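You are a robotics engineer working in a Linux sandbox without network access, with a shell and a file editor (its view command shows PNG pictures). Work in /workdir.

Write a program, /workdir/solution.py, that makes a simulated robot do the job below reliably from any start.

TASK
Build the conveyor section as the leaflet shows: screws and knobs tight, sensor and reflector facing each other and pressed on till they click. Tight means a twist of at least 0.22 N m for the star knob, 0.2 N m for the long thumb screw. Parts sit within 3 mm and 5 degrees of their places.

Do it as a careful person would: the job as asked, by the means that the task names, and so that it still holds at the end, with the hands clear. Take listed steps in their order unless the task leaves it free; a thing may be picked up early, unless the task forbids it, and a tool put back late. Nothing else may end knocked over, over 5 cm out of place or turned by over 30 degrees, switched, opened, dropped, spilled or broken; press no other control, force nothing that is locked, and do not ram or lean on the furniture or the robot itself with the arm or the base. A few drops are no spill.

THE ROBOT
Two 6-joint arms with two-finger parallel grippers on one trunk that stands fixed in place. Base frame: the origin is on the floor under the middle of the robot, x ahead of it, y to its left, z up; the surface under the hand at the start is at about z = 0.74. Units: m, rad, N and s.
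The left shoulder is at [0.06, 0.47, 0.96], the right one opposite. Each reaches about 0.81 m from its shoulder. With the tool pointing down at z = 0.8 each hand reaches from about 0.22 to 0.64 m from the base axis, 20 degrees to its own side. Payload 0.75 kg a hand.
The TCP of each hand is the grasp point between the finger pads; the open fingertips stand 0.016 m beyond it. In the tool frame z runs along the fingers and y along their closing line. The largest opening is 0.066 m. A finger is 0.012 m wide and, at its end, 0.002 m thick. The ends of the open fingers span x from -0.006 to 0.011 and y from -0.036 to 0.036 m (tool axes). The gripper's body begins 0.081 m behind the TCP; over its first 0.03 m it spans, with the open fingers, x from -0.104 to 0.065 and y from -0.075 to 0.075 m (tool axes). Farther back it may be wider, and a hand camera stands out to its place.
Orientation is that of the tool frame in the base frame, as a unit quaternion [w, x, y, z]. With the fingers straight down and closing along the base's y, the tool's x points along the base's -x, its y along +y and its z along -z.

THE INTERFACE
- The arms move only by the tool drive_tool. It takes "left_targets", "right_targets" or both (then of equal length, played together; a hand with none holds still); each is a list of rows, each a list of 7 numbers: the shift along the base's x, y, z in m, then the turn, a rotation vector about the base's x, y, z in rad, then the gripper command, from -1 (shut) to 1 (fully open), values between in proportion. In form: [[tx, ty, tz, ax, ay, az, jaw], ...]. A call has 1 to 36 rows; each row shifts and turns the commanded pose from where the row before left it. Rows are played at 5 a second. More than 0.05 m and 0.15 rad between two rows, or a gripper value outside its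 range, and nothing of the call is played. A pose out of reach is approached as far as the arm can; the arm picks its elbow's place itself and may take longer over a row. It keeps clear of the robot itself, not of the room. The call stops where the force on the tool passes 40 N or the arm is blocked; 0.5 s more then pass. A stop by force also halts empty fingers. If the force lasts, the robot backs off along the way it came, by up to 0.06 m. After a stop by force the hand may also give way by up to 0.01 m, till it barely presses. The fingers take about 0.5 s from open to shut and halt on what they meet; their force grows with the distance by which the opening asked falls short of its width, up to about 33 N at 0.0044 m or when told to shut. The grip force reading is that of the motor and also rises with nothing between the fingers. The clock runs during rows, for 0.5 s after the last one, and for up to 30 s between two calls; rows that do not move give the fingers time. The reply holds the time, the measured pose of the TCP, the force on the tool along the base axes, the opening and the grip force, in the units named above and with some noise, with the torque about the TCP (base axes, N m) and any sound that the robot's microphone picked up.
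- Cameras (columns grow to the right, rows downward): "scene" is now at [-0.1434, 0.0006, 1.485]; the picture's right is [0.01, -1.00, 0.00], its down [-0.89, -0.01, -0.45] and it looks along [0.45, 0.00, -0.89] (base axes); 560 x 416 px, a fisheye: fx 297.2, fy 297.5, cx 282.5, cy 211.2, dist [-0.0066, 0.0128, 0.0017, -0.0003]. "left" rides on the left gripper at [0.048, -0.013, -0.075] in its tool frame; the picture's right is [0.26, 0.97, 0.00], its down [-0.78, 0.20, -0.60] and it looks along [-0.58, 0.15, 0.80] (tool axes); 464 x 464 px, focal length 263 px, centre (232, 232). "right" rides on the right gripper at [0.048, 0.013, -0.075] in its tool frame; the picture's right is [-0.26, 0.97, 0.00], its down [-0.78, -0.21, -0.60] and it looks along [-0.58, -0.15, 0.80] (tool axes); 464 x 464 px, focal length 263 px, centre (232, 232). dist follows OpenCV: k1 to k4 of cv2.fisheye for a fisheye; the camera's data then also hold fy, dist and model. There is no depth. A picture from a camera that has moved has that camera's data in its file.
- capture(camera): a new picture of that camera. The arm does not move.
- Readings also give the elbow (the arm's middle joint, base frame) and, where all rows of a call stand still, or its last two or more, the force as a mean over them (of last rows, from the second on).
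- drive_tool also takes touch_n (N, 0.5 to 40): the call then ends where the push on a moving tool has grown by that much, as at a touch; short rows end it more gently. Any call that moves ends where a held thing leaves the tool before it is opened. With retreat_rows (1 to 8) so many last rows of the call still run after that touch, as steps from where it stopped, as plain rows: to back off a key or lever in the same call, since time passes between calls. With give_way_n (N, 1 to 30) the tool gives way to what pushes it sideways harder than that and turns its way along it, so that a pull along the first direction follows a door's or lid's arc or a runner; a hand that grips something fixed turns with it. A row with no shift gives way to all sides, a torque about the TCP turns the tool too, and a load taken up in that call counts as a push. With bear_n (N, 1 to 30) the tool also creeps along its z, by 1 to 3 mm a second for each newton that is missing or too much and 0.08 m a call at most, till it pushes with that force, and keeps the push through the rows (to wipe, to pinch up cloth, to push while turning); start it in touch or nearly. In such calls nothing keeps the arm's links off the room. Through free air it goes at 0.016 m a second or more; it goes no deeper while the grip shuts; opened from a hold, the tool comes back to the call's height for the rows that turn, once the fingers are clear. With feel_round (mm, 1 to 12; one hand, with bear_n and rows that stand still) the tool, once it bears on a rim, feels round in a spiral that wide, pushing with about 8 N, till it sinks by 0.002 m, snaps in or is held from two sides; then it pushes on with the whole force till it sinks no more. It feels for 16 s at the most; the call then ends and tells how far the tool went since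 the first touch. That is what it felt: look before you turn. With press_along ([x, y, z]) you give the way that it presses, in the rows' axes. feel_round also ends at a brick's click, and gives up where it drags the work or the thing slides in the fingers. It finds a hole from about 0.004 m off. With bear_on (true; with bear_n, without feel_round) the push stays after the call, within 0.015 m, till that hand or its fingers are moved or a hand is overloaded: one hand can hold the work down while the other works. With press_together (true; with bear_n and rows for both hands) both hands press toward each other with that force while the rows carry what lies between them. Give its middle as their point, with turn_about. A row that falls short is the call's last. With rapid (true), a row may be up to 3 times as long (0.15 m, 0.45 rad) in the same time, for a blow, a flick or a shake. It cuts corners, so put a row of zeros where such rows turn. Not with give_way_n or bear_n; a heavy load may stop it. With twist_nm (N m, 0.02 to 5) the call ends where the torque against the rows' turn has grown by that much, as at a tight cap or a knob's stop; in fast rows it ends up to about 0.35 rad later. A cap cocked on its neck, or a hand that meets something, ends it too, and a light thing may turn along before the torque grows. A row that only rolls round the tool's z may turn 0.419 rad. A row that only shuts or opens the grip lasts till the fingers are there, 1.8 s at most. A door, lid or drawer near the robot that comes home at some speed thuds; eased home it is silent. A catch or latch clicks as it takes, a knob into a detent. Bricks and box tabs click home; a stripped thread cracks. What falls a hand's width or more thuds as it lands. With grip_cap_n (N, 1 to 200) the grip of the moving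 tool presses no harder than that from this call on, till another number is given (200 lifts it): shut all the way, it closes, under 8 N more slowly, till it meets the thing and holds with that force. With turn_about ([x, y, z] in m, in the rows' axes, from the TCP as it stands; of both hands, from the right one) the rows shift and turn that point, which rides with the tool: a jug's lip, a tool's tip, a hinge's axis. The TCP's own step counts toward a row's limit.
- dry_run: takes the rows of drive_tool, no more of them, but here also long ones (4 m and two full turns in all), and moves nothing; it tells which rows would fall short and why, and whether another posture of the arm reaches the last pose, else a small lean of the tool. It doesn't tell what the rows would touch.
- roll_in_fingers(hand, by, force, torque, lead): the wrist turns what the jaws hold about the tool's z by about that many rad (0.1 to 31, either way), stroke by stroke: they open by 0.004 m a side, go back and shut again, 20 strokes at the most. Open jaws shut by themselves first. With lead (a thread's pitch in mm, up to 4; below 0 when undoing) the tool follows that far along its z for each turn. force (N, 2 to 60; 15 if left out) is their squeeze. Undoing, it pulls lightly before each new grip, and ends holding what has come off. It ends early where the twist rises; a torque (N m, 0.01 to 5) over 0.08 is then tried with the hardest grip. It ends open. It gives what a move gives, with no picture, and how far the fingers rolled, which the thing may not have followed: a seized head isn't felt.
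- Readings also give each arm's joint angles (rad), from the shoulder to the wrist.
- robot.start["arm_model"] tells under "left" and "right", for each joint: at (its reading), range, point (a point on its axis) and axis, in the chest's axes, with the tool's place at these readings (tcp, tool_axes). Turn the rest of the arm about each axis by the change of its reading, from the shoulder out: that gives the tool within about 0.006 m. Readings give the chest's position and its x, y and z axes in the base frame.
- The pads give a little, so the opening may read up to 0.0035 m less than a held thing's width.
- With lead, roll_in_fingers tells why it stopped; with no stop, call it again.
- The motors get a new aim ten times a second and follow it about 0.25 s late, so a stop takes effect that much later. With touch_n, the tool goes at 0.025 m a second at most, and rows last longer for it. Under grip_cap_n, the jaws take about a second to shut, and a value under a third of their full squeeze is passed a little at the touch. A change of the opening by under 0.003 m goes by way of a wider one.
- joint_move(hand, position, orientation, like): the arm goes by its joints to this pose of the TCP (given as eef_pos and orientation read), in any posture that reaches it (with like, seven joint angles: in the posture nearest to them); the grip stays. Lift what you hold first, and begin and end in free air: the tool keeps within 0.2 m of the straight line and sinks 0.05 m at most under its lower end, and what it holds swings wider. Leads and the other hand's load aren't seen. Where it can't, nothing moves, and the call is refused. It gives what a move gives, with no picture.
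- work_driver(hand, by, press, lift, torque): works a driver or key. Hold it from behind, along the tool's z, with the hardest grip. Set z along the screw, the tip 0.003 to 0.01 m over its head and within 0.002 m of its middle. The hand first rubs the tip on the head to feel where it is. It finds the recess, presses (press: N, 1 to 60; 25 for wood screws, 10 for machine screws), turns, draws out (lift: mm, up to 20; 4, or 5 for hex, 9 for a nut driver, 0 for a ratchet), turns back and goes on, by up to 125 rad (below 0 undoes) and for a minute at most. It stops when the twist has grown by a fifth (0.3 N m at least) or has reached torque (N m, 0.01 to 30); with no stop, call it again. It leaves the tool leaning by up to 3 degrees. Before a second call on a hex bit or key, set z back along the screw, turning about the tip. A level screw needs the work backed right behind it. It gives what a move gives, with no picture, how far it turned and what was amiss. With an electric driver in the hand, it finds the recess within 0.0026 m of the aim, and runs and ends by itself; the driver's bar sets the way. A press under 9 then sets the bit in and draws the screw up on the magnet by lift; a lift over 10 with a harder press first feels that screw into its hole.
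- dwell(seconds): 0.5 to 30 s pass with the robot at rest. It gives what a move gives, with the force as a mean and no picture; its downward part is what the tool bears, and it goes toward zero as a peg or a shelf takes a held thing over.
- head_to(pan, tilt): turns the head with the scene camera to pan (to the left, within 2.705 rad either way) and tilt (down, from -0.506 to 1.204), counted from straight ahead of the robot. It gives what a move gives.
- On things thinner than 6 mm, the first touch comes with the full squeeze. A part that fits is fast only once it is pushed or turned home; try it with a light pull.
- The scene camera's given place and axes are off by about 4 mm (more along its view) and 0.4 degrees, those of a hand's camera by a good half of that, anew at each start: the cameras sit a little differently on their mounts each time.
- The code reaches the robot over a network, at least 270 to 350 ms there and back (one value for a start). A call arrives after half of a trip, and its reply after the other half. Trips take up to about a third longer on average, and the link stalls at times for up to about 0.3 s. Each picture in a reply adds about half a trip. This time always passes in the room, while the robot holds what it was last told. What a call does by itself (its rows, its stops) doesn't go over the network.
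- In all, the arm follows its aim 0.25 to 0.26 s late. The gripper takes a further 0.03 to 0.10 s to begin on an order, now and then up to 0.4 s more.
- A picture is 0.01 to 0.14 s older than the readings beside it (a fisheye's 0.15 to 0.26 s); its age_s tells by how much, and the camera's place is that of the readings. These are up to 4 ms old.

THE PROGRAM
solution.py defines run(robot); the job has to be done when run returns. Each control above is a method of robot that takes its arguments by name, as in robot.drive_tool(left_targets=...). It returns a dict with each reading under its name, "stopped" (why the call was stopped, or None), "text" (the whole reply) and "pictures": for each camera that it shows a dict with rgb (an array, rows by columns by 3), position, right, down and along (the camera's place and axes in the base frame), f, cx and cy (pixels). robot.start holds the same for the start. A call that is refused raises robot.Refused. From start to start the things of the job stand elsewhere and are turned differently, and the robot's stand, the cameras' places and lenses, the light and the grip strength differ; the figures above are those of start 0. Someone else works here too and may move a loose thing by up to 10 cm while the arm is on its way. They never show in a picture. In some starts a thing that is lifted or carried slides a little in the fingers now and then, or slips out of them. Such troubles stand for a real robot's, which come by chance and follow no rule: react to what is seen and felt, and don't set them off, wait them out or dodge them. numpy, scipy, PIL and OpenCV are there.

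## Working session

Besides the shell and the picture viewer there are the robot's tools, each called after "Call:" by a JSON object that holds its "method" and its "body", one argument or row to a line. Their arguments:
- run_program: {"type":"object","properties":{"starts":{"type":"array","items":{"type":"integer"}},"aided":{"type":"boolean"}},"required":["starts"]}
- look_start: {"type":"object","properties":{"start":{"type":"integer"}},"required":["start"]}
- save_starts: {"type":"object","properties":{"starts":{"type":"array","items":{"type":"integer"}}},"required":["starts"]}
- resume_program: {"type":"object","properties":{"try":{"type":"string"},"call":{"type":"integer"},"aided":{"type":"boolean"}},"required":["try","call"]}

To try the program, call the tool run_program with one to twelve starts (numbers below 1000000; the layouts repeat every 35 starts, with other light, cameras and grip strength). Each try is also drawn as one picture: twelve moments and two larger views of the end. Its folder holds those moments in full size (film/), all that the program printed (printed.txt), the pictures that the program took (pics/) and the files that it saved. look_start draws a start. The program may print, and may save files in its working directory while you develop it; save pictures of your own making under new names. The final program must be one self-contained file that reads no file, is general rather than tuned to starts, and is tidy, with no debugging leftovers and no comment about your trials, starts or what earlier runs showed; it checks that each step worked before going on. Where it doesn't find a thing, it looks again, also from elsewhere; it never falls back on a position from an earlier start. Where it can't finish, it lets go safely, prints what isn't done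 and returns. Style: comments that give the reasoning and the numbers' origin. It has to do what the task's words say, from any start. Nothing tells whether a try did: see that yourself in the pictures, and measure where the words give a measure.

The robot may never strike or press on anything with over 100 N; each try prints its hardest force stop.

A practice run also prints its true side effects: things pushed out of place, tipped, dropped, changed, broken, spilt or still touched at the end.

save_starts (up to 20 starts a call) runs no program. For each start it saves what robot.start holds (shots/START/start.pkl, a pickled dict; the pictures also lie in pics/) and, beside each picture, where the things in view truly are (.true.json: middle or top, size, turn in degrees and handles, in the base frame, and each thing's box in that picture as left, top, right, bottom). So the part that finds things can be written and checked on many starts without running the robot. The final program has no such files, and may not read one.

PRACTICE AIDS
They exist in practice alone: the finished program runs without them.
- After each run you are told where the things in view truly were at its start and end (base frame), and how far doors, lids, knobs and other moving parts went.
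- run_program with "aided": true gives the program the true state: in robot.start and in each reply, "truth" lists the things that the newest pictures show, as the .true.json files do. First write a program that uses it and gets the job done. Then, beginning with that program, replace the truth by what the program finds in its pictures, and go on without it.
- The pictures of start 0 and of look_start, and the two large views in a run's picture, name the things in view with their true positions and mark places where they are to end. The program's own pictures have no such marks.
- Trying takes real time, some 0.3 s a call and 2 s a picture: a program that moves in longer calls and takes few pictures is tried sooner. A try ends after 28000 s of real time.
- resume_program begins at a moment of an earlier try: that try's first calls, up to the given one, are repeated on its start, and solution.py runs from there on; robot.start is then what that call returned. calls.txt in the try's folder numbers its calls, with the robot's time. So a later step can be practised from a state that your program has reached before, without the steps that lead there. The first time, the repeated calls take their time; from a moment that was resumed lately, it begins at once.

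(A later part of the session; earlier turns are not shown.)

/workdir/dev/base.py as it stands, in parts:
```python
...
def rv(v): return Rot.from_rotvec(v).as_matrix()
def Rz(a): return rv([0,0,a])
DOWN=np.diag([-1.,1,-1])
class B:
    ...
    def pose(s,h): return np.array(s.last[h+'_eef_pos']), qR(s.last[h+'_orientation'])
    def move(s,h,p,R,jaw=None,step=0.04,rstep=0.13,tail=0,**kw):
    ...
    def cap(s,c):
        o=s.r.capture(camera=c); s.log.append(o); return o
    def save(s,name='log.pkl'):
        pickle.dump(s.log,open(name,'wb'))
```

Call:
{"method": "run_program", "body": {
  "starts": [0],
  "aided": true
}}

```text
start 0: the program ran to its end; ended at 26 s after 22 calls; force stops 0; side effects: none; picture: runs/004_start0/film.png
truly, at the start (base frame, m): conveyor frame middle [0.506, 0.044, 0.785], turned -96.0 degrees; short steel roller middle [0.325, 0.304, 0.762], turned -67.0 degrees; short steel roller middle [0.371, 0.324, 0.762], turned -67.0 degrees; short steel roller middle [0.417, 0.344, 0.762], turned -67.0 degrees; short steel roller middle [0.462, 0.364, 0.762], turned -67.0 degrees; short steel roller middle [0.694, 0.317, 0.754], turned 123.0 degrees; short steel roller middle [0.554, 0.404, 0.762], turned -67.0 degrees; guide rail middle [0.298, 0.031, 0.751], turned 94.0 degrees; guide rail middle [0.368, 0.058, 0.751], turned -90.0 degrees; end stop middle [0.541, -0.259, 0.762], turned -83.0 degrees; star knob middle [0.361, -0.209, 0.752], turned -5.0 degrees; star knob middle [0.422, -0.508, 0.752], turned 144.0 degrees; long thumb screw middle [0.29, -0.29, 0.749], turned 13.0 degrees; long thumb screw middle [0.351, -0.382, 0.749], turned -19.0 degrees; light sensor middle [0.294, -0.438, 0.76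], turned -78.0 degrees; reflector middle [0.553, -0.386, 0.76], turned 31.0 degrees
truly, at the end (base frame, m): conveyor frame middle [0.506, 0.044, 0.785], turned -96.0 degrees; short steel roller middle [0.325, 0.304, 0.762], turned -67.0 degrees; short steel roller middle [0.371, 0.324, 0.762], turned -67.0 degrees; short steel roller middle [0.417, 0.344, 0.762], turned -67.0 degrees; short steel roller middle [0.462, 0.364, 0.762], turned -67.0 degrees; short steel roller middle [0.694, 0.317, 0.754], turned 123.0 degrees; short steel roller middle [0.554, 0.404, 0.762], turned -67.0 degrees; guide rail middle [0.298, 0.031, 0.751], turned 94.0 degrees; guide rail middle [0.368, 0.058, 0.751], turned -90.0 degrees; end stop middle [0.541, -0.259, 0.762], turned -83.0 degrees; star knob middle [0.361, -0.209, 0.752], turned -5.0 degrees; star knob middle [0.422, -0.508, 0.752], turned 144.0 degrees; long thumb screw middle [0.29, -0.29, 0.749], turned 13.0 degrees; long thumb screw middle [0.351, -0.382, 0.749], turned -19.0 degrees; light sensor middle [0.294, -0.438, 0.76], turned -78.0 degrees; reflector middle [0.553, -0.386, 0.76], turned 31.0 degrees
, 0.78]}]
right move [ 0.35 -0.4   1.05] err [-0.4  0.2  3.8] [0.3438 0.2292 0.    ] F [3.8, 0.9, 1.9] pics []
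t: 2.1
left_eef_pos: [0.3273, 0.1344, 1.0269]
left_orientation: [-0.007, 0.002, 1.0, 0.009]
left_wrist_force: [-0.3, 0.3, -0.7]
left_ft_torque: [-0.03, 0.01, -0.01]
left_gripper_width: 0.0661
left_finger_force: 0.1
left_joint angles: [0.899, 0.257, 0.0, 1.342, 0.0, 1.566, 0.894]
left_elbow: [0.1464, 0.3646, 1.2337]
right_eef_pos: [0.3496, -0.3998, 1.0538]
right_orientation: [-0.002, 0.0, 1.0, 0.003]
right_wrist_force: [3.8, 0.9, 1.9]
right_ft_torque: [-0.02, 0.03, -0.05]
right_gripper_width: 0.0661
right_finger_force: 0.1
right_joint angles: [0.232, -0.201, 0.0, 1.812, 0.009, 1.531, 0.23]
right_elbow: [0.0609, -0.4704, 1.2666]
right joints allow a turn about the tool's z of: [2.793, -3.142]
chest position: [0.0002, 0.0001, 0.9602]
chest axes: [[1.0, 0.0, 0.0], [0.0, 1.0, 0.0], [0.0, 0.0, 1.0]]
head pan, tilt: [0.009, 1.1] dict_keys(['stopped', 'text', 't', 'left_eef_pos', 'left_orientation', 'left_wrist_force', 'left_ft_torque', 'left_gripper_width', 'left_finger_force', 'left_joint angles', 'left_elbow', 'right_eef_pos', 'right_orientation', 'right_wrist_force', 'right_ft_torque', 'right_gripper_width', 'right_finger_force', 'right_joint angles', 'right_elbow', "right joints allow a turn about the tool's z of", 'chest position', 'chest axes', 'head pan, tilt', 'truth', 'pictures'])
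left move [0.5  0.12 1.  ] err [-2.8 -2.2  1.7] [-0.1857  0.2297 -1.1655] F [0.6, -0.7, 2.1] pics []
left move [0.58 0.12 0.99] err [-1.   3.7 -7.1] [0.4207 0.3764 0.5189] F [-7.4, 5.8, -1.3] pics []
left move [0.58 0.   0.99] err [ 1.8 48.2 -4.6] [0.4992 0.1219 0.3037] F [-3.7, 4.7, -0.9] pics []
left move [0.58 0.12 0.92] err [ -0.7  -1.4 -10.3] [ 0.1469  0.7386 -0.0685] F [8.2, -7.0, -2.2] pics []
left move [0.58 0.   0.92] err [ 1.8 23.2  8.6] [-0.5482 -0.6025  0.1663] F [-3.5, 5.3, 1.2] pics []
taken dict_keys(['stopped', 'text', 'taken', 'truth', 'pictures'])
left move [0.45 0.1  0.95] err [-1.2 -4.8 -4.7] [ 0.4584 -0.1146  0.3438] F [6.9, -8.3, 1.6] pics []
left move [0.47 0.14 0.9 ] err [-1.7  4.  10.1] [-0.266  -0.4089  0.6129] F [-10.3, 6.2, -1.6] pics []
left move [0.47 0.04 0.9 ] err [-1.2 60.3  3.7] [-0.4692 -0.1816 -0.0538] F [-6.1, 4.7, 0.9] pics []
left move [ 0.47 -0.06  0.9 ] err [ -1.  160.    4.4] [-0.5829 -0.2952 -0.0388] F [-6.4, 5.3, 0.0] pics []
left move [0.35 0.4  1.05] err [ 2.9 -5.7  5.3] [-0.3438  0.1146  0.3438] F [3.9, -1.8, 1.6] pics []
```

```bash
cd /workdir; ls runs/004_start0 runs/004_start0/pics; head -c 600 runs/004_start0/printed.txt; cat runs/004_start0/calls.txt
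```

```text
runs/004_start0:
calls.txt
film
film.png
log.pkl
pics
printed.txt
solution.py

runs/004_start0/pics:
000_left.json
000_left.png
000_right.json
000_right.png
000_scene.json
000_scene.png
003_left.json
003_left.png
006_left.json
006_left.png
008_left.json
008_left.png
010_left.json
010_left.png
013_left.json
013_left.png
015_left.json
015_left.png
017_left.json
017_left.png
020_left.json
020_left.png
022_left.json
022_left.png
026_scene.json
026_scene.png
/workdir/runs/004_start0 ['.link', 'solution.py', 'printed.txt', 'pics'] True
[{'name': 'conveyor frame', 'centre': [0.506, 0.044, 0.785], 'size': [0.346, 0.176, 0.09], 'yaw': -96.0, 'tilt': 0, 'foot_top_z': [0.74, 0.83]}, {'name': 'short steel roller', 'centre': [0.325, 0.304, 0.762], 'size': [0.156, 0.028, 0.028], 'yaw': -67.0, 'tilt': 3, 'foot_top_z': [0.747, 0.777]}, {'name': 'short steel roller', 'centre': [0.371, 0.324, 0.762], 'size': [0.156, 0.028, 0.028], 'yaw': -67.0, 'tilt': 3, 'foot_top_z': [0.747, 0.777]}, {'name': 'short steel roller', 'centre': [0.417, 0.344, 0.762], 'size': [0.1 2.1 s drive_tool
2 4.2 s drive_tool
3 4.6 s capture
4 6.2 s drive_tool
5 6.5 s capture
6 8.1 s drive_tool
7 8.5 s capture
8 10.2 s drive_tool
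9 10.6 s capture
10 12.4 s drive_tool
11 12.7 s capture
12 15.0 s drive_tool
13 15.4 s capture
14 17.0 s drive_tool
15 17.3 s capture
16 18.8 s drive_tool
17 19.1 s capture
18 20.3 s drive_tool
19 20.7 s capture
20 23.7 s drive_tool
21 25.2 s head_to
22 25.6 s capture
```

View /workdir/runs/004_start0/film.png

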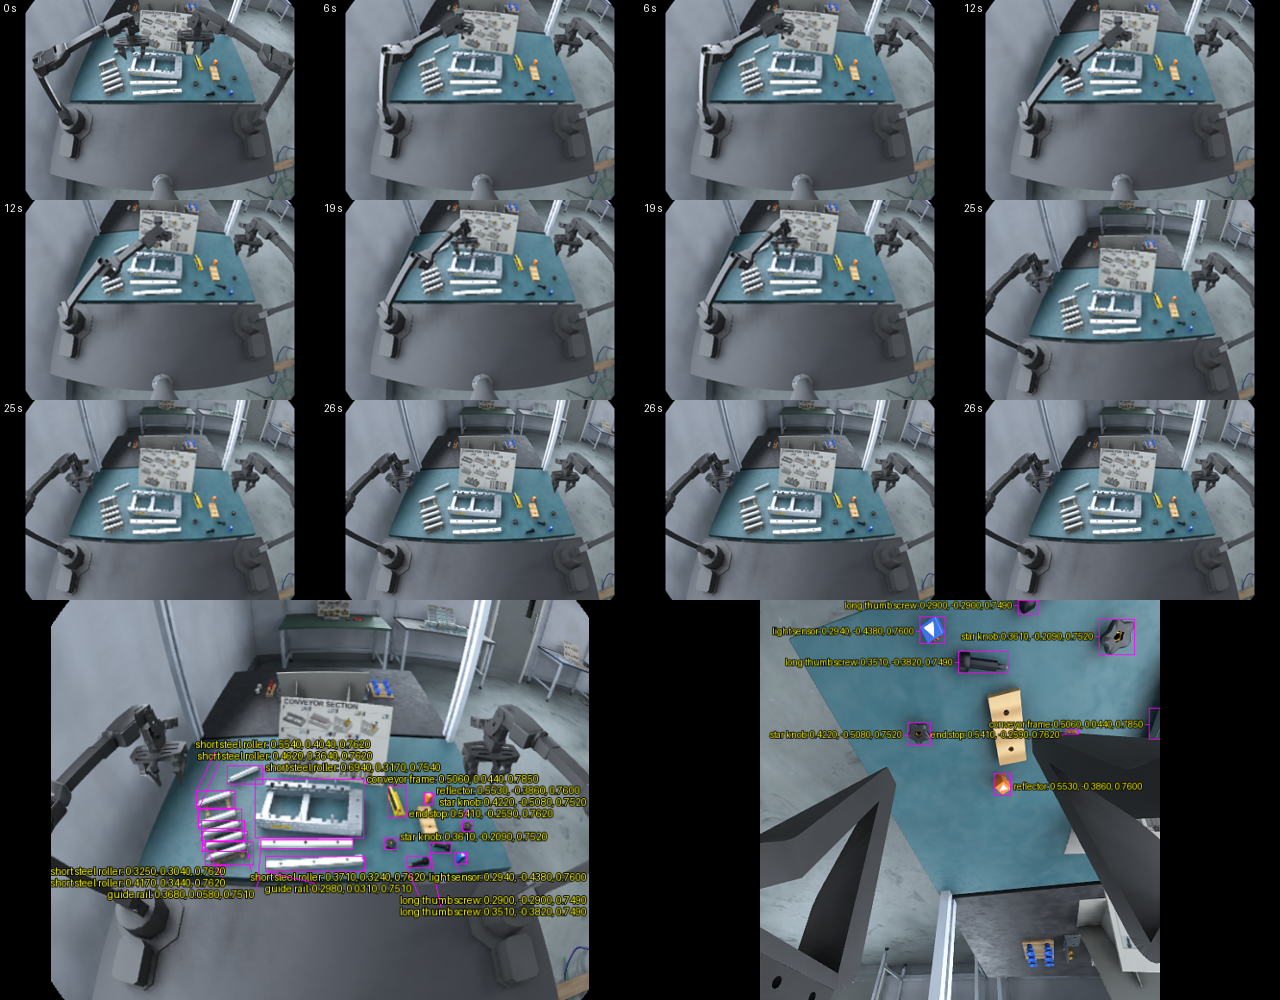

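```bash
cd /workdir; cat > dev/mont.py <<'E'
import sys,cv2,numpy as np,os
# usage: mont.py cols scale rot files...
cols=int(sys.argv[1]); sc=float(sys.argv[2]); rot=int(sys.argv[3]); fs=sys.argv[4:]
ims=[]
for f in fs:
    im=cv2.imread(f)
    if rot: im=im[::-1,::-1].copy()
    im=cv2.resize(im,None,fx=sc,fy=sc,interpolation=cv2.INTER_CUBIC if sc>1 else cv2.INTER_AREA)
    cv2.putText(im,os.path.basename(f)[:-4],(3,14),0,0.5,(0,255,255),1)
    ims.append(im)
H=max(i.shape[0] for i in ims); W=max(i.shape[1] for i in ims)
ims=[cv2.copyMakeBorder(i,0,H-i.shape[0],0,W-i.shape[1],0) for i in ims]
while len(ims)%cols: ims.append(np.zeros_like(ims[0]))
cv2.imwrite('/workdir/dev/m.png',np.vstack([np.hstack(ims[i:i+cols]) for i in range(0,len(ims),cols)]))
E
cd runs/004_start0/pics; python3 /workdir/dev/mont.py 2 1.8 1 003_left.png 006_left.png 010_left.png 013_left.png
```

```text
(no output)
```

View /workdir/dev/m.png

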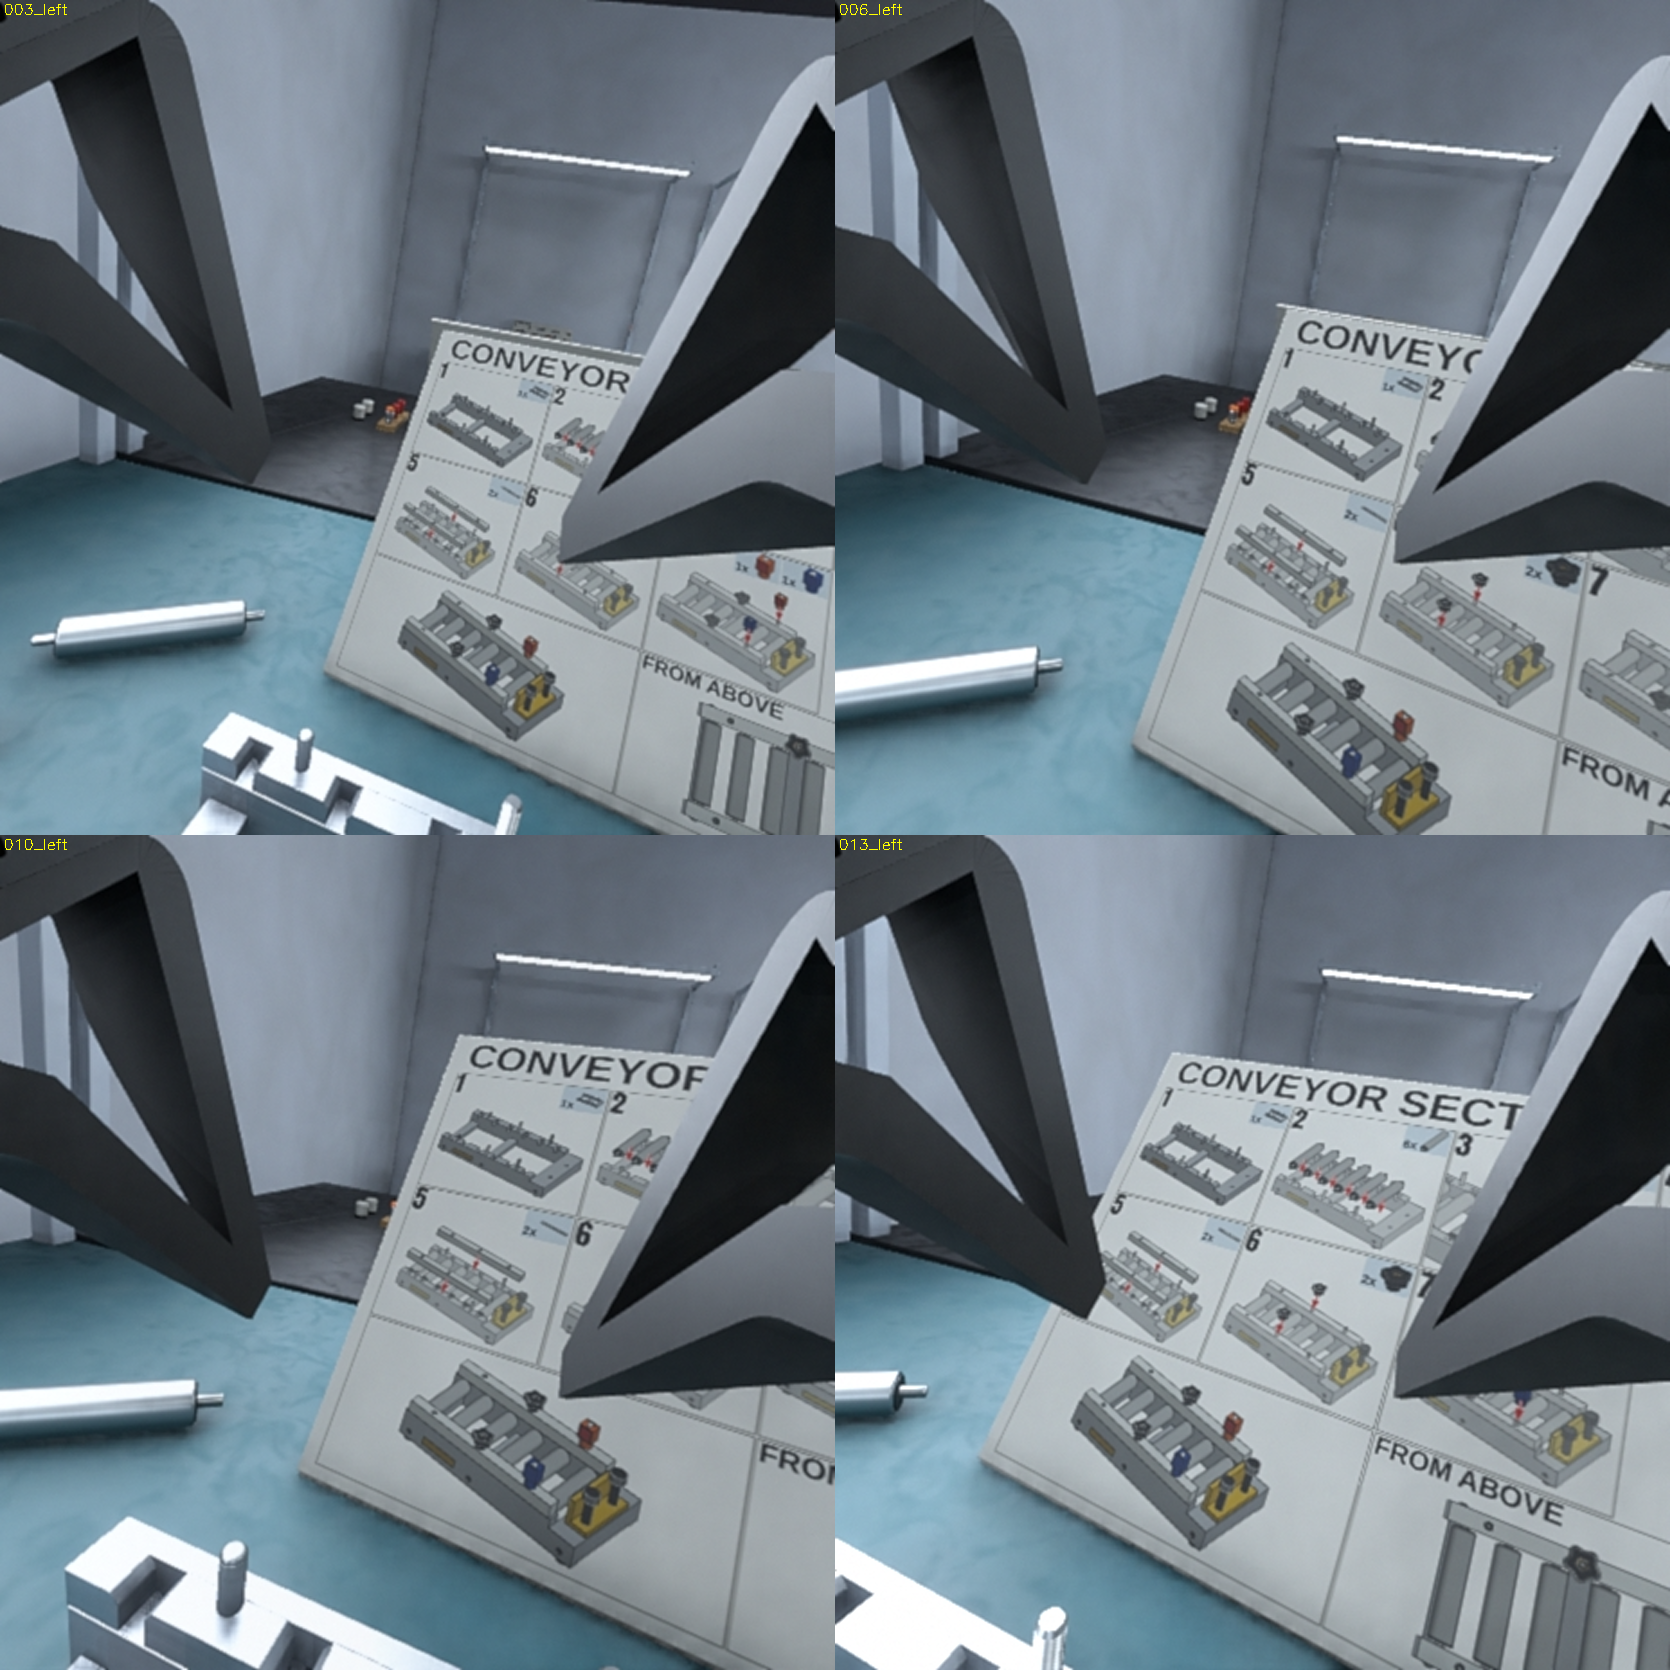

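```bash
cd /workdir/runs/004_start0/pics; python3 /workdir/dev/mont.py 2 1.6 1 015_left.png 017_left.png 020_left.png 026_scene.png
```

```text
(no output)
```

View /workdir/dev/m.png

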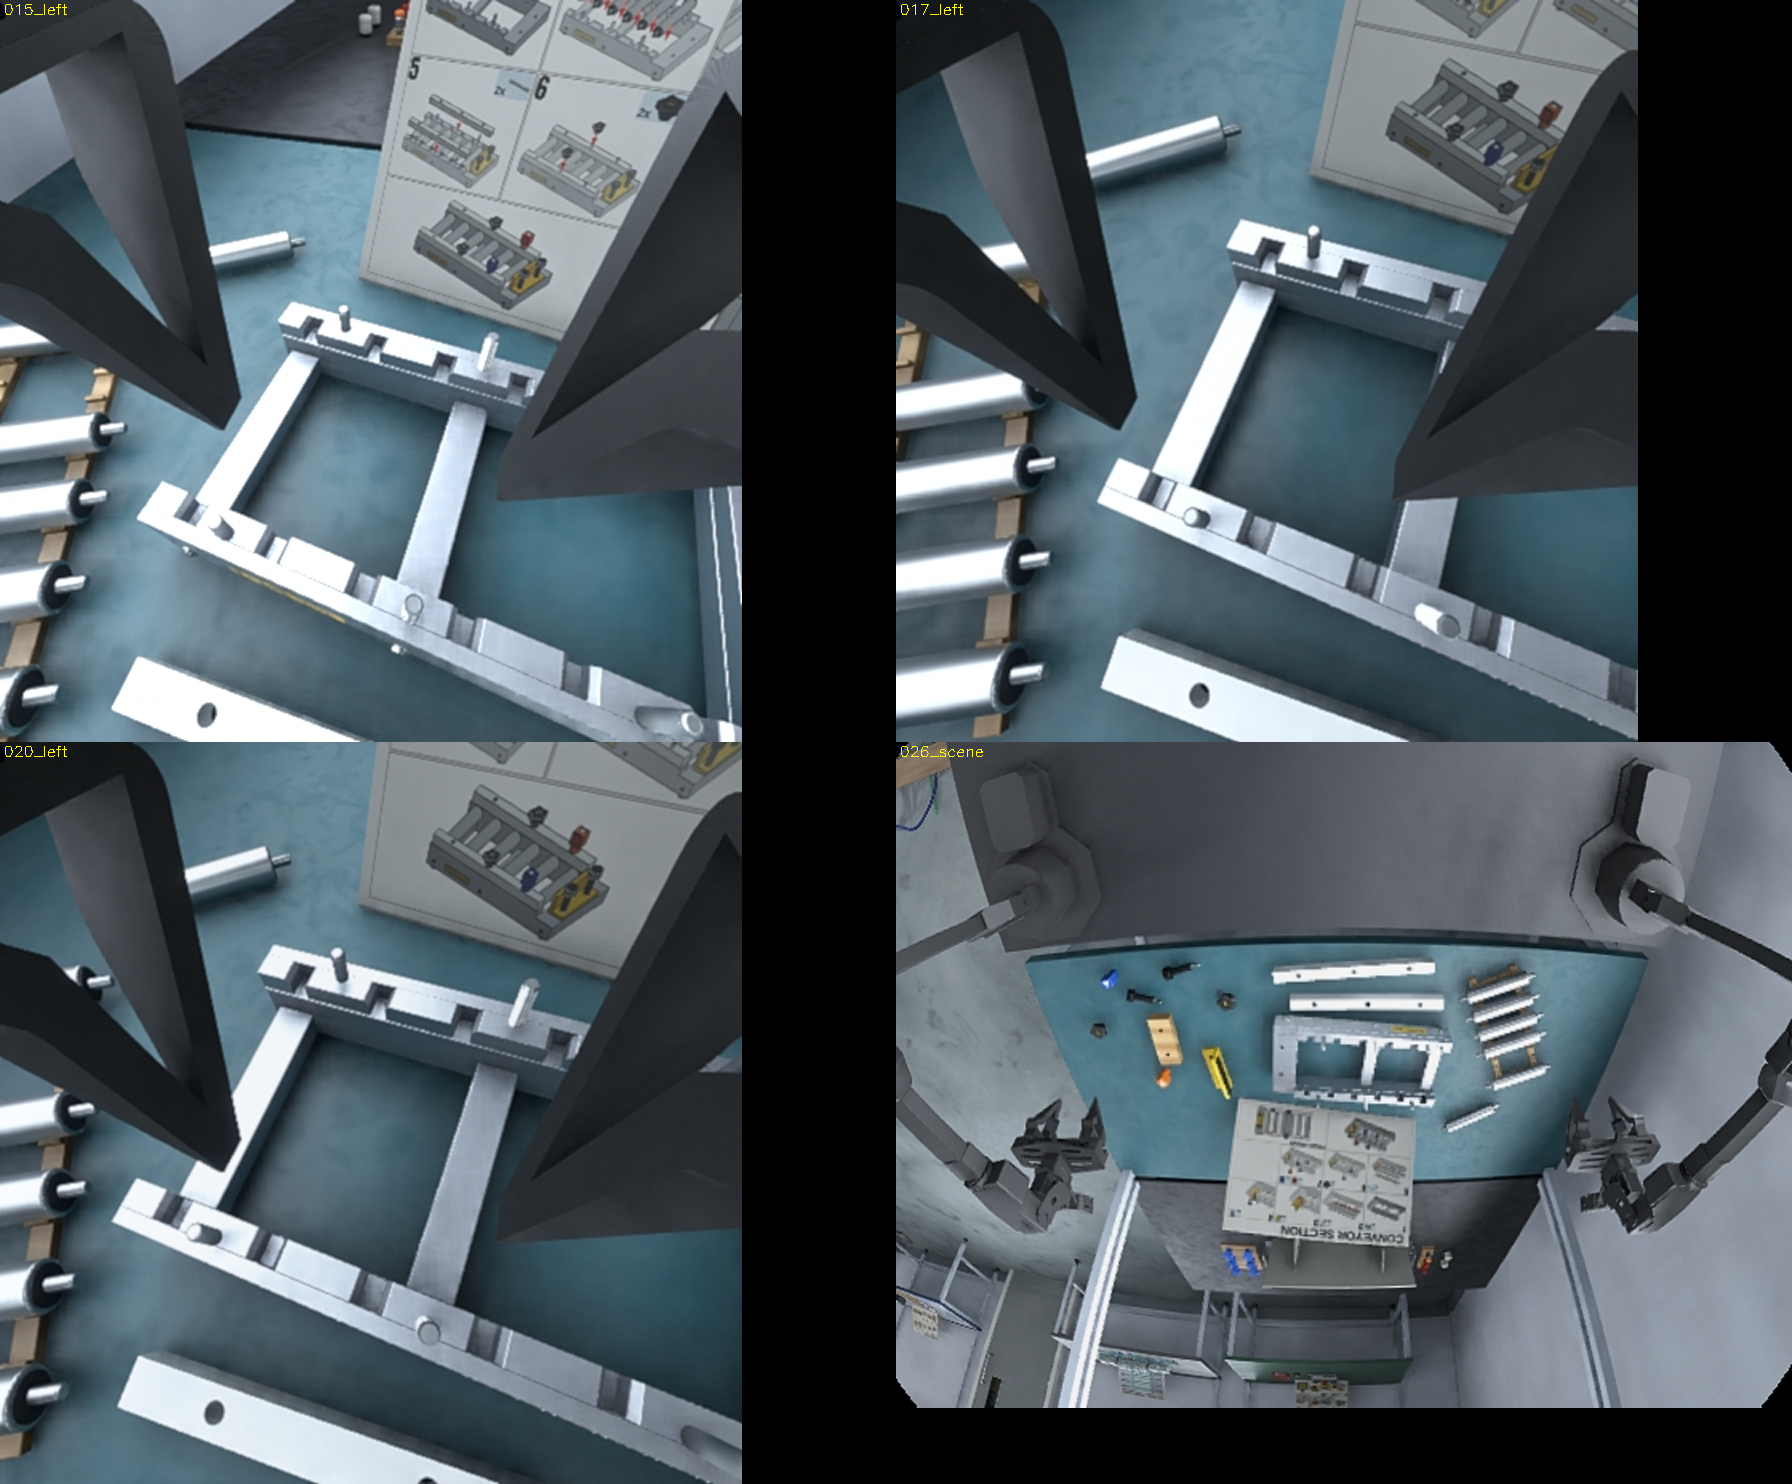

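```bash
cd /workdir; cat > dev/e2.py <<'E'
def look(b,h,target,dist,az,pitch,roll=0):
    # camera at distance from target, tool tilted
    R=Rz(np.radians(az))@rv([0,-np.radians(pitch),0])@DOWN
    s=-1 if h=='left' else 1
    c=np.array([0.048,0.013*s,-0.075])
    d=np.array([-0.35,-0.12*s,0.93]); d/=np.linalg.norm(d)
    p=np.array(target)-R@(c+d*dist)
    b.move(h,p,R,tail=1)
    return b.cap(h)
def run(robot):
    b=B(robot)
    b.move('left',[0.35,0.4,1.05],DOWN)
    for p,az,t in [([0.60,-0.12,0.97],25,35),([0.60,-0.12,0.90],25,30),([0.60,-0.08,0.90],25,15)]:
        b.move('right',p,Rz(np.radians(az))@rv([0,-np.radians(t),0])@DOWN)
        o=b.cap('right')
    b.move('right',[0.45,-0.15,0.95],DOWN)
    for az,pt,d in [(30,0,0.2),(60,20,0.17),(0,10,0.2),(70,35,0.2)]:
        look(b,'right',[0.49,-0.09,0.79],d,az,pt)
    b.move('right',[0.45,-0.25,0.92],DOWN)
    for az,pt,d in [(0,0,0.17),(60,20,0.16),(-50,10,0.17)]:
        look(b,'right',[0.541,-0.259,0.76],d,az,pt)
    for az,pt,d in [(0,0,0.15),(-50,20,0.14)]:
        look(b,'right',[0.553,-0.386,0.76],d,az,pt)
    for az,pt,d in [(0,0,0.14),(-50,20,0.13)]:
        look(b,'right',[0.351,-0.382,0.75],d,az,pt)
    for az,pt,d in [(0,0,0.14),(-70,10,0.14),(70,10,0.14)]:
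        look(b,'right',[0.294,-0.438,0.76],d,az,pt)
    for az,pt,d in [(0,-15,0.135),(40,30,0.13)]:
        look(b,'right',[0.361,-0.209,0.76],d,az,pt)
    b.move('right',[0.40,-0.25,0.92],DOWN)
    # does the commanded pose persist?
    for i in range(3):
        b.last=robot.drive_tool(right_targets=[[0,0,0,0,0,0,1]]); print(b.pose('right')[0],b.last['right_wrist_force'])
    for i in range(8):
        b.last=robot.drive_tool(right_targets=[[0.001,0,0,0,0,0,1]]); print(b.pose('right')[0],b.last['right_wrist_force'])
    for i in range(8):
        b.last=robot.drive_tool(right_targets=[[0,0,-0.001,0,0,0,1]]); print(b.pose('right')[0],b.last['right_wrist_force'])
    for i in range(12):
        b.last=robot.drive_tool(right_targets=[[0,0,0.001,0,0,0,1]]); print(b.pose('right')[0],b.last['right_wrist_force'])
    print(robot.dry_run(right_targets=[[0.2,0.2,-0.1,0,0,0,1]])['text'])
    b.save()
E
cat dev/base.py dev/e2.py > solution.py
```

```text
(no output)
```

Call:
{"method": "run_program", "body": {
  "starts": [0],
  "aided": true
}}

```text
start 0: the program ran to its end; ended at 102 s after 74 calls; force stops 0; side effects: none; picture: runs/005_start0/film.png
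truly, at the start (base frame, m): conveyor frame middle [0.506, 0.044, 0.785], turned -96.0 degrees; short steel roller middle [0.325, 0.304, 0.762], turned -67.0 degrees; short steel roller middle [0.371, 0.324, 0.762], turned -67.0 degrees; short steel roller middle [0.417, 0.344, 0.762], turned -67.0 degrees; short steel roller middle [0.462, 0.364, 0.762], turned -67.0 degrees; short steel roller middle [0.694, 0.317, 0.754], turned 123.0 degrees; short steel roller middle [0.554, 0.404, 0.762], turned -67.0 degrees; guide rail middle [0.298, 0.031, 0.751], turned 94.0 degrees; guide rail middle [0.368, 0.058, 0.751], turned -90.0 degrees; end stop middle [0.541, -0.259, 0.762], turned -83.0 degrees; star knob middle [0.361, -0.209, 0.752], turned -5.0 degrees; star knob middle [0.422, -0.508, 0.752], turned 144.0 degrees; long thumb screw middle [0.29, -0.29, 0.749], turned 13.0 degrees; long thumb screw middle [0.351, -0.382, 0.749], turned -19.0 degrees; light sensor middle [0.294, -0.438, 0.76], turned -78.0 degrees; reflector middle [0.553, -0.386, 0.76], turned 31.0 degrees
truly, at the end (base frame, m): conveyor frame middle [0.506, 0.044, 0.785], turned -96.0 degrees; short steel roller middle [0.325, 0.304, 0.762], turned -67.0 degrees; short steel roller middle [0.371, 0.324, 0.762], turned -67.0 degrees; short steel roller middle [0.417, 0.344, 0.762], turned -67.0 degrees; short steel roller middle [0.462, 0.364, 0.762], turned -67.0 degrees; short steel roller middle [0.694, 0.317, 0.754], turned 123.0 degrees; short steel roller middle [0.554, 0.404, 0.762], turned -67.0 degrees; guide rail middle [0.298, 0.031, 0.751], turned 94.0 degrees; guide rail middle [0.368, 0.058, 0.751], turned -90.0 degrees; end stop middle [0.541, -0.259, 0.762], turned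 -83.0 degrees; star knob middle [0.361, -0.209, 0.752], turned -5.0 degrees; star knob middle [0.422, -0.508, 0.752], turned 144.0 degrees; long thumb screw middle [0.29, -0.29, 0.749], turned 13.0 degrees; long thumb screw middle [0.351, -0.382, 0.749], turned -19.0 degrees; light sensor middle [0.294, -0.438, 0.76], turned -78.0 degrees; reflector middle [0.553, -0.386, 0.76], turned 31.0 degrees
.5384] F [1.0, -0.1, -0.9] pics []
right move [ 0.35   -0.3782  0.8051] err [0.156  2.7151 5.217 ] [ 0.9167  0.3438 -0.5729] F [4.3, 1.8, -2.1] pics []
right move [ 0.3444 -0.3702  0.7939] err [ 0.9513 -3.6306  3.2012] [-0.8772 -0.3251 -0.0049] F [-1.7, -2.3, 1.2] pics []
right move [ 0.293  -0.4342  0.8151] err [ 0.656   4.4151 -2.183 ] [ 0.5729  0.5729 -0.2292] F [1.3, -0.5, -2.4] pics []
right move [ 0.294  -0.4268  0.8141] err [-2.9632 -3.6674  1.5199] [-0.7265  0.5632 -0.0332] F [-4.0, -1.9, 1.5] pics []
right move [ 0.2868 -0.4466  0.8141] err [ 0.8501  4.6784 -0.1801] [0.612  1.3073 0.2512] F [-3.1, -0.4, 0.9] pics []
right move [ 0.3748 -0.2058  0.8085] err [ 1.3804 -6.4854 -3.1134] [-1.432   0.4013  0.5352] F [-4.4, -3.1, 0.8] pics []
right move [ 0.3435 -0.2203  0.8009] err [-1.3843  4.0216 -2.4269] [-0.0076  1.2418  0.4521] F [2.8, 2.7, -3.4] pics []
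right move [ 0.4  -0.25  0.92] err [ 0.1 -0.3  1. ] [-0.4584 -0.8021  0.6875] F [-4.5, -2.4, -0.2] pics []
[ 0.4    -0.2498  0.9215] [-4.3, -2.4, -0.1]
[ 0.3999 -0.2498  0.9216] [-2.7, -2.3, -1.0]
[ 0.3999 -0.2499  0.9216] [-4.5, -2.0, -0.8]
[ 0.4007 -0.2495  0.9215] [-4.6, -1.8, 0.0]
[ 0.4017 -0.2492  0.9214] [-4.9, -2.5, -0.6]
[ 0.4027 -0.249   0.9212] [-4.1, -2.6, -0.3]
[ 0.4036 -0.2488  0.9218] [-4.8, -3.0, -1.0]
[ 0.4048 -0.2496  0.9218] [-5.2, -2.6, -1.2]
[ 0.4056 -0.2492  0.9216] [-4.4, -2.3, 0.0]
[ 0.4068 -0.2489  0.9216] [-3.8, -2.5, -0.4]
[ 0.407  -0.2489  0.9217] [-4.7, -2.7, -1.4]
[ 0.4072 -0.2488  0.9209] [-4.7, -2.0, -0.4]
[ 0.4077 -0.2486  0.9206] [-3.4, -2.1, 0.1]
[ 0.4086 -0.2488  0.9205] [-2.4, -1.5, 1.1]
[ 0.4093 -0.2482  0.9193] [-1.4, -0.6, 1.4]
[ 0.41   -0.2483  0.9192] [-1.4, -0.3, 2.2]
[ 0.41   -0.2483  0.919 ] [-0.9, 0.0, 0.5]
[ 0.4109 -0.2479  0.9181] [-0.2, 0.4, 2.2]
[ 0.4109 -0.248   0.9179] [-0.5, 1.1, 1.6]
[ 0.411  -0.248   0.9168] [1.4, 1.1, 1.6]
[ 0.4107 -0.2482  0.9166] [0.6, 1.3, 0.6]
[ 0.4098 -0.2488  0.9169] [-1.8, -0.9, 0.4]
[ 0.4094 -0.2491  0.9169] [-1.8, 0.8, 1.0]
[ 0.409  -0.2495  0.9169] [-2.0, -1.6, -0.6]
[ 0.4085 -0.2499  0.917 ] [-3.3, -1.4, -1.2]
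[ 0.4082 -0.2502  0.9172] [-2.2, -1.5, -1.6]
[ 0.4083 -0.2501  0.9174] [-1.8, -1.5, -2.0]
[ 0.4079 -0.2504  0.9179] [-1.1, -2.1, -1.9]
[ 0.4078 -0.2505  0.9184] [-1.8, -1.0, -2.4]
[ 0.4082 -0.2505  0.9189] [-1.8, -0.7, -2.0]
[ 0.4078 -0.2509  0.9191] [-0.5, -1.4, -2.4]
right hand would fall short: row 1 (row 1: the arm is stretched; short by 0.101 m and 0.0 rad; no clear posture reaches the last pose from here)
```

```bash
cd /workdir; ls runs; cat runs/005*/printed.txt; ls runs/005*/pics | grep png | tr '\n' ' '
```

```text
002_start1
004_start0
005_start0
left move [0.35 0.4  1.05] err [ 0.7 -2.3  4. ] [-0.573   0.2292  0.2292] F [4.4, -1.9, 2.9] pics []
right move [ 0.6  -0.12  0.97] err [-4.5 -2.9 -5.9] [-0.2114  1.3509  0.4641] F [-6.5, -5.0, -0.8] pics []
right move [ 0.6  -0.12  0.9 ] err [0.2 2.3 4.8] [ 0.7323 -0.646   0.5226] F [-1.2, -1.7, 0.5] pics []
right move [ 0.6  -0.08  0.9 ] err [  2.8 -16.   -2.2] [ 1.9131 -4.4914 -0.8675] F [-2.7, -3.3, 0.6] pics []
right move [ 0.45 -0.15  0.95] err [ 1.8  2.7 -4.8] [-0.6875 -0.4584  0.6875] F [6.6, 5.0, 0.3] pics []
right move [ 0.4655 -0.0915  0.9008] err [-3.2127 -2.8391  7.8672] [ 0.4645  0.4804 -0.5654] F [-6.5, -6.1, -0.2] pics []
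right move [ 0.464  -0.1202  0.864 ] err [-2.4425  1.2963 -8.74  ] [-0.1089  1.2935  0.3411] F [5.0, 5.7, -1.8] pics []
right move [ 0.4492 -0.079   0.8953] err [ 2.7497 -2.0784  7.6603] [-1.639  -0.7936  0.317 ] F [-5.2, -5.9, -0.1] pics []
right move [ 0.4518 -0.1629  0.8682] err [-2.195   4.1685 -2.2063] [0.7753 1.6012 0.7389] F [2.8, 3.5, -1.3] pics []
right move [ 0.45 -0.25  0.92] err [-1.9 -0.1  5.1] [-1.6042 -0.2292  0.6875] F [-4.8, -2.5, -0.7] pics []
right move [ 0.5296 -0.2516  0.843 ] err [-1.7535 -1.8817 -0.8579] [-0.2292  0.5729 -0.4584] F [-6.0, -2.8, 0.5] pics []
right move [ 0.5193 -0.2842  0.8265] err [ 2.3872  1.6979 -7.5047] [1.2207 2.0839 0.1178] F [6.2, 2.5, -2.8] pics []
right move [ 0.5301 -0.2346  0.8397] err [ 1.9509 -4.2154  6.8901] [-2.71   1.401  0.436] F [-6.3, -3.8, -0.3] pics []
right move [ 0.5485 -0.381   0.8244] err [-0.6472  4.2162 -3.1746] [ 1.0313  0.9167 -0.4583] F [4.2, 0.7, -0.9] pics []
right move [ 0.5432 -0.3684  0.8114] err [ 0.2878 -2.7529  1.6659] [-1.2602  0.6888  0.5384] F [1.0, -0.1, -0.9] pics []
right move [ 0.35   -0.3782  0.8051] err [0.156  2.7151 5.217 ] [ 0.9167  0.3438 -0.5729] F [4.3, 1.8, -2.1] pics []
right move [ 0.3444 -0.3702  0.7939] err [ 0.9513 -3.6306  3.2012] [-0.8772 -0.3251 -0.0049] F [-1.7, -2.3, 1.2] pics []
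right move [ 0.293  -0.4342  0.8151] err [ 0.656   4.4151 -2.183 ] [ 0.5729  0.5729 -0.2292] F [1.3, -0.5, -2.4] pics []
right move [ 0.294  -0.4268  0.8141] err [-2.9632 -3.6674  1.5199] [-0.7265  0.5632 -0.0332] F [-4.0, -1.9, 1.5] pics []
right move [ 0.2868 -0.4466  0.8141] err [ 0.8501  4.6784 -0.1801] [0.612  1.3073 0.2512] F [-3.1, -0.4, 0.9] pics []
right move [ 0.3748 -0.2058  0.8085] err [ 1.3804 -6.4854 -3.1134] [-1.432   0.4013  0.5352] F [-4.4, -3.1, 0.8] pics []
right move [ 0.3435 -0.2203  0.8009] err [-1.3843  4.0216 -2.4269] [-0.0076  1.2418  0.4521] F [2.8, 2.7, -3.4] pics []
right move [ 0.4  -0.25  0.92] err [ 0.1 -0.3  1. ] [-0.4584 -0.8021  0.6875] F [-4.5, -2.4, -0.2] pics []
[ 0.4    -0.2498  0.9215] [-4.3, -2.4, -0.1]
[ 0.3999 -0.2498  0.9216] [-2.7, -2.3, -1.0]
[ 0.3999 -0.2499  0.9216] [-4.5, -2.0, -0.8]
[ 0.4007 -0.2495  0.9215] [-4.6, -1.8, 0.0]
[ 0.4017 -0.2492  0.9214] [-4.9, -2.5, -0.6]
[ 0.4027 -0.249   0.9212] [-4.1, -2.6, -0.3]
[ 0.4036 -0.2488  0.9218] [-4.8, -3.0, -1.0]
[ 0.4048 -0.2496  0.9218] [-5.2, -2.6, -1.2]
[ 0.4056 -0.2492  0.9216] [-4.4, -2.3, 0.0]
[ 0.4068 -0.2489  0.9216] [-3.8, -2.5, -0.4]
[ 0.407  -0.2489  0.9217] [-4.7, -2.7, -1.4]
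[ 0.4072 -0.2488  0.9209] [-4.7, -2.0, -0.4]
[ 0.4077 -0.2486  0.9206] [-3.4, -2.1, 0.1]
[ 0.4086 -0.2488  0.9205] [-2.4, -1.5, 1.1]
[ 0.4093 -0.2482  0.9193] [-1.4, -0.6, 1.4]
[ 0.41   -0.2483  0.9192] [-1.4, -0.3, 2.2]
[ 0.41   -0.2483  0.919 ] [-0.9, 0.0, 0.5]
[ 0.4109 -0.2479  0.9181] [-0.2, 0.4, 2.2]
[ 0.4109 -0.248   0.9179] [-0.5, 1.1, 1.6]
[ 0.411  -0.248   0.9168] [1.4, 1.1, 1.6]
[ 0.4107 -0.2482  0.9166] [0.6, 1.3, 0.6]
[ 0.4098 -0.2488  0.9169] [-1.8, -0.9, 0.4]
[ 0.4094 -0.2491  0.9169] [-1.8, 0.8, 1.0]
[ 0.409  -0.2495  0.9169] [-2.0, -1.6, -0.6]
[ 0.4085 -0.2499  0.917 ] [-3.3, -1.4, -1.2]
[ 0.4082 -0.2502  0.9172] [-2.2, -1.5, -1.6]
[ 0.4083 -0.2501  0.9174] [-1.8, -1.5, -2.0]
[ 0.4079 -0.2504  0.9179] [-1.1, -2.1, -1.9]
[ 0.4078 -0.2505  0.9184] [-1.8, -1.0, -2.4]
[ 0.4082 -0.2505  0.9189] [-1.8, -0.7, -2.0]
[ 0.4078 -0.2509  0.9191] [-0.5, -1.4, -2.4]
right hand would fall short: row 1 (row 1: the arm is stretched; short by 0.101 m and 0.0 rad; no clear posture reaches the last pose from here)
000_left.png 000_right.png 000_scene.png 003_right.png 006_right.png 008_right.png 012_right.png 014_right.png 017_right.png 019_right.png 023_right.png 025_right.png 028_right.png 031_right.png 033_right.png 036_right.png 038_right.png 041_right.png 043_right.png 046_right.png 048_right.png 051_right.png 
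```

```bash
cd /workdir/runs/005_start0/pics; python3 /workdir/dev/mont.py 3 1.3 1 003_right.png 006_right.png 008_right.png 012_right.png 014_right.png 019_right.png
```

```text
(no output)
```

View /workdir/dev/m.png

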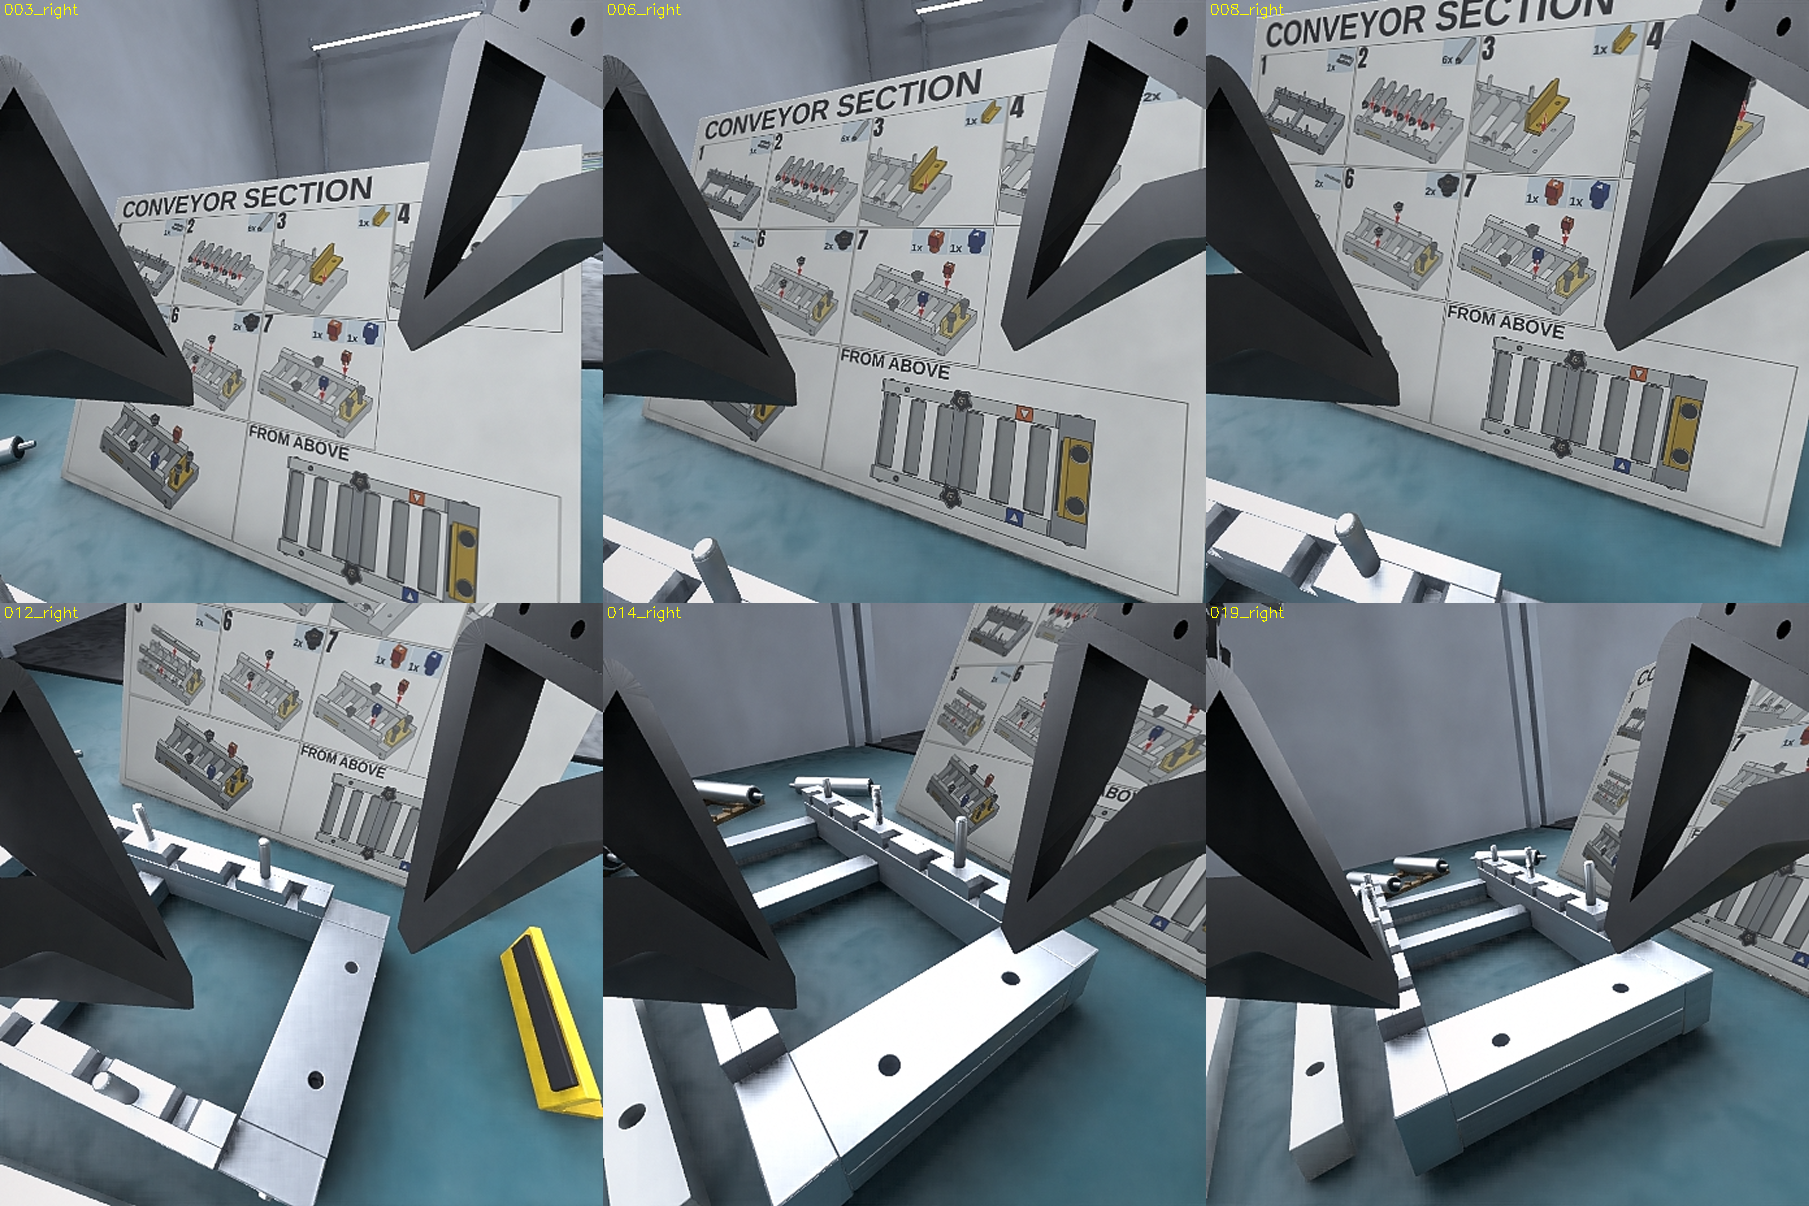

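```bash
cd /workdir/runs/005_start0/pics; python3 /workdir/dev/mont.py 4 1.0 1 023_right.png 025_right.png 028_right.png 031_right.png 033_right.png 036_right.png 038_right.png 041_right.png 043_right.png 046_right.png 048_right.png 051_right.png
```

```text
(no output)
```

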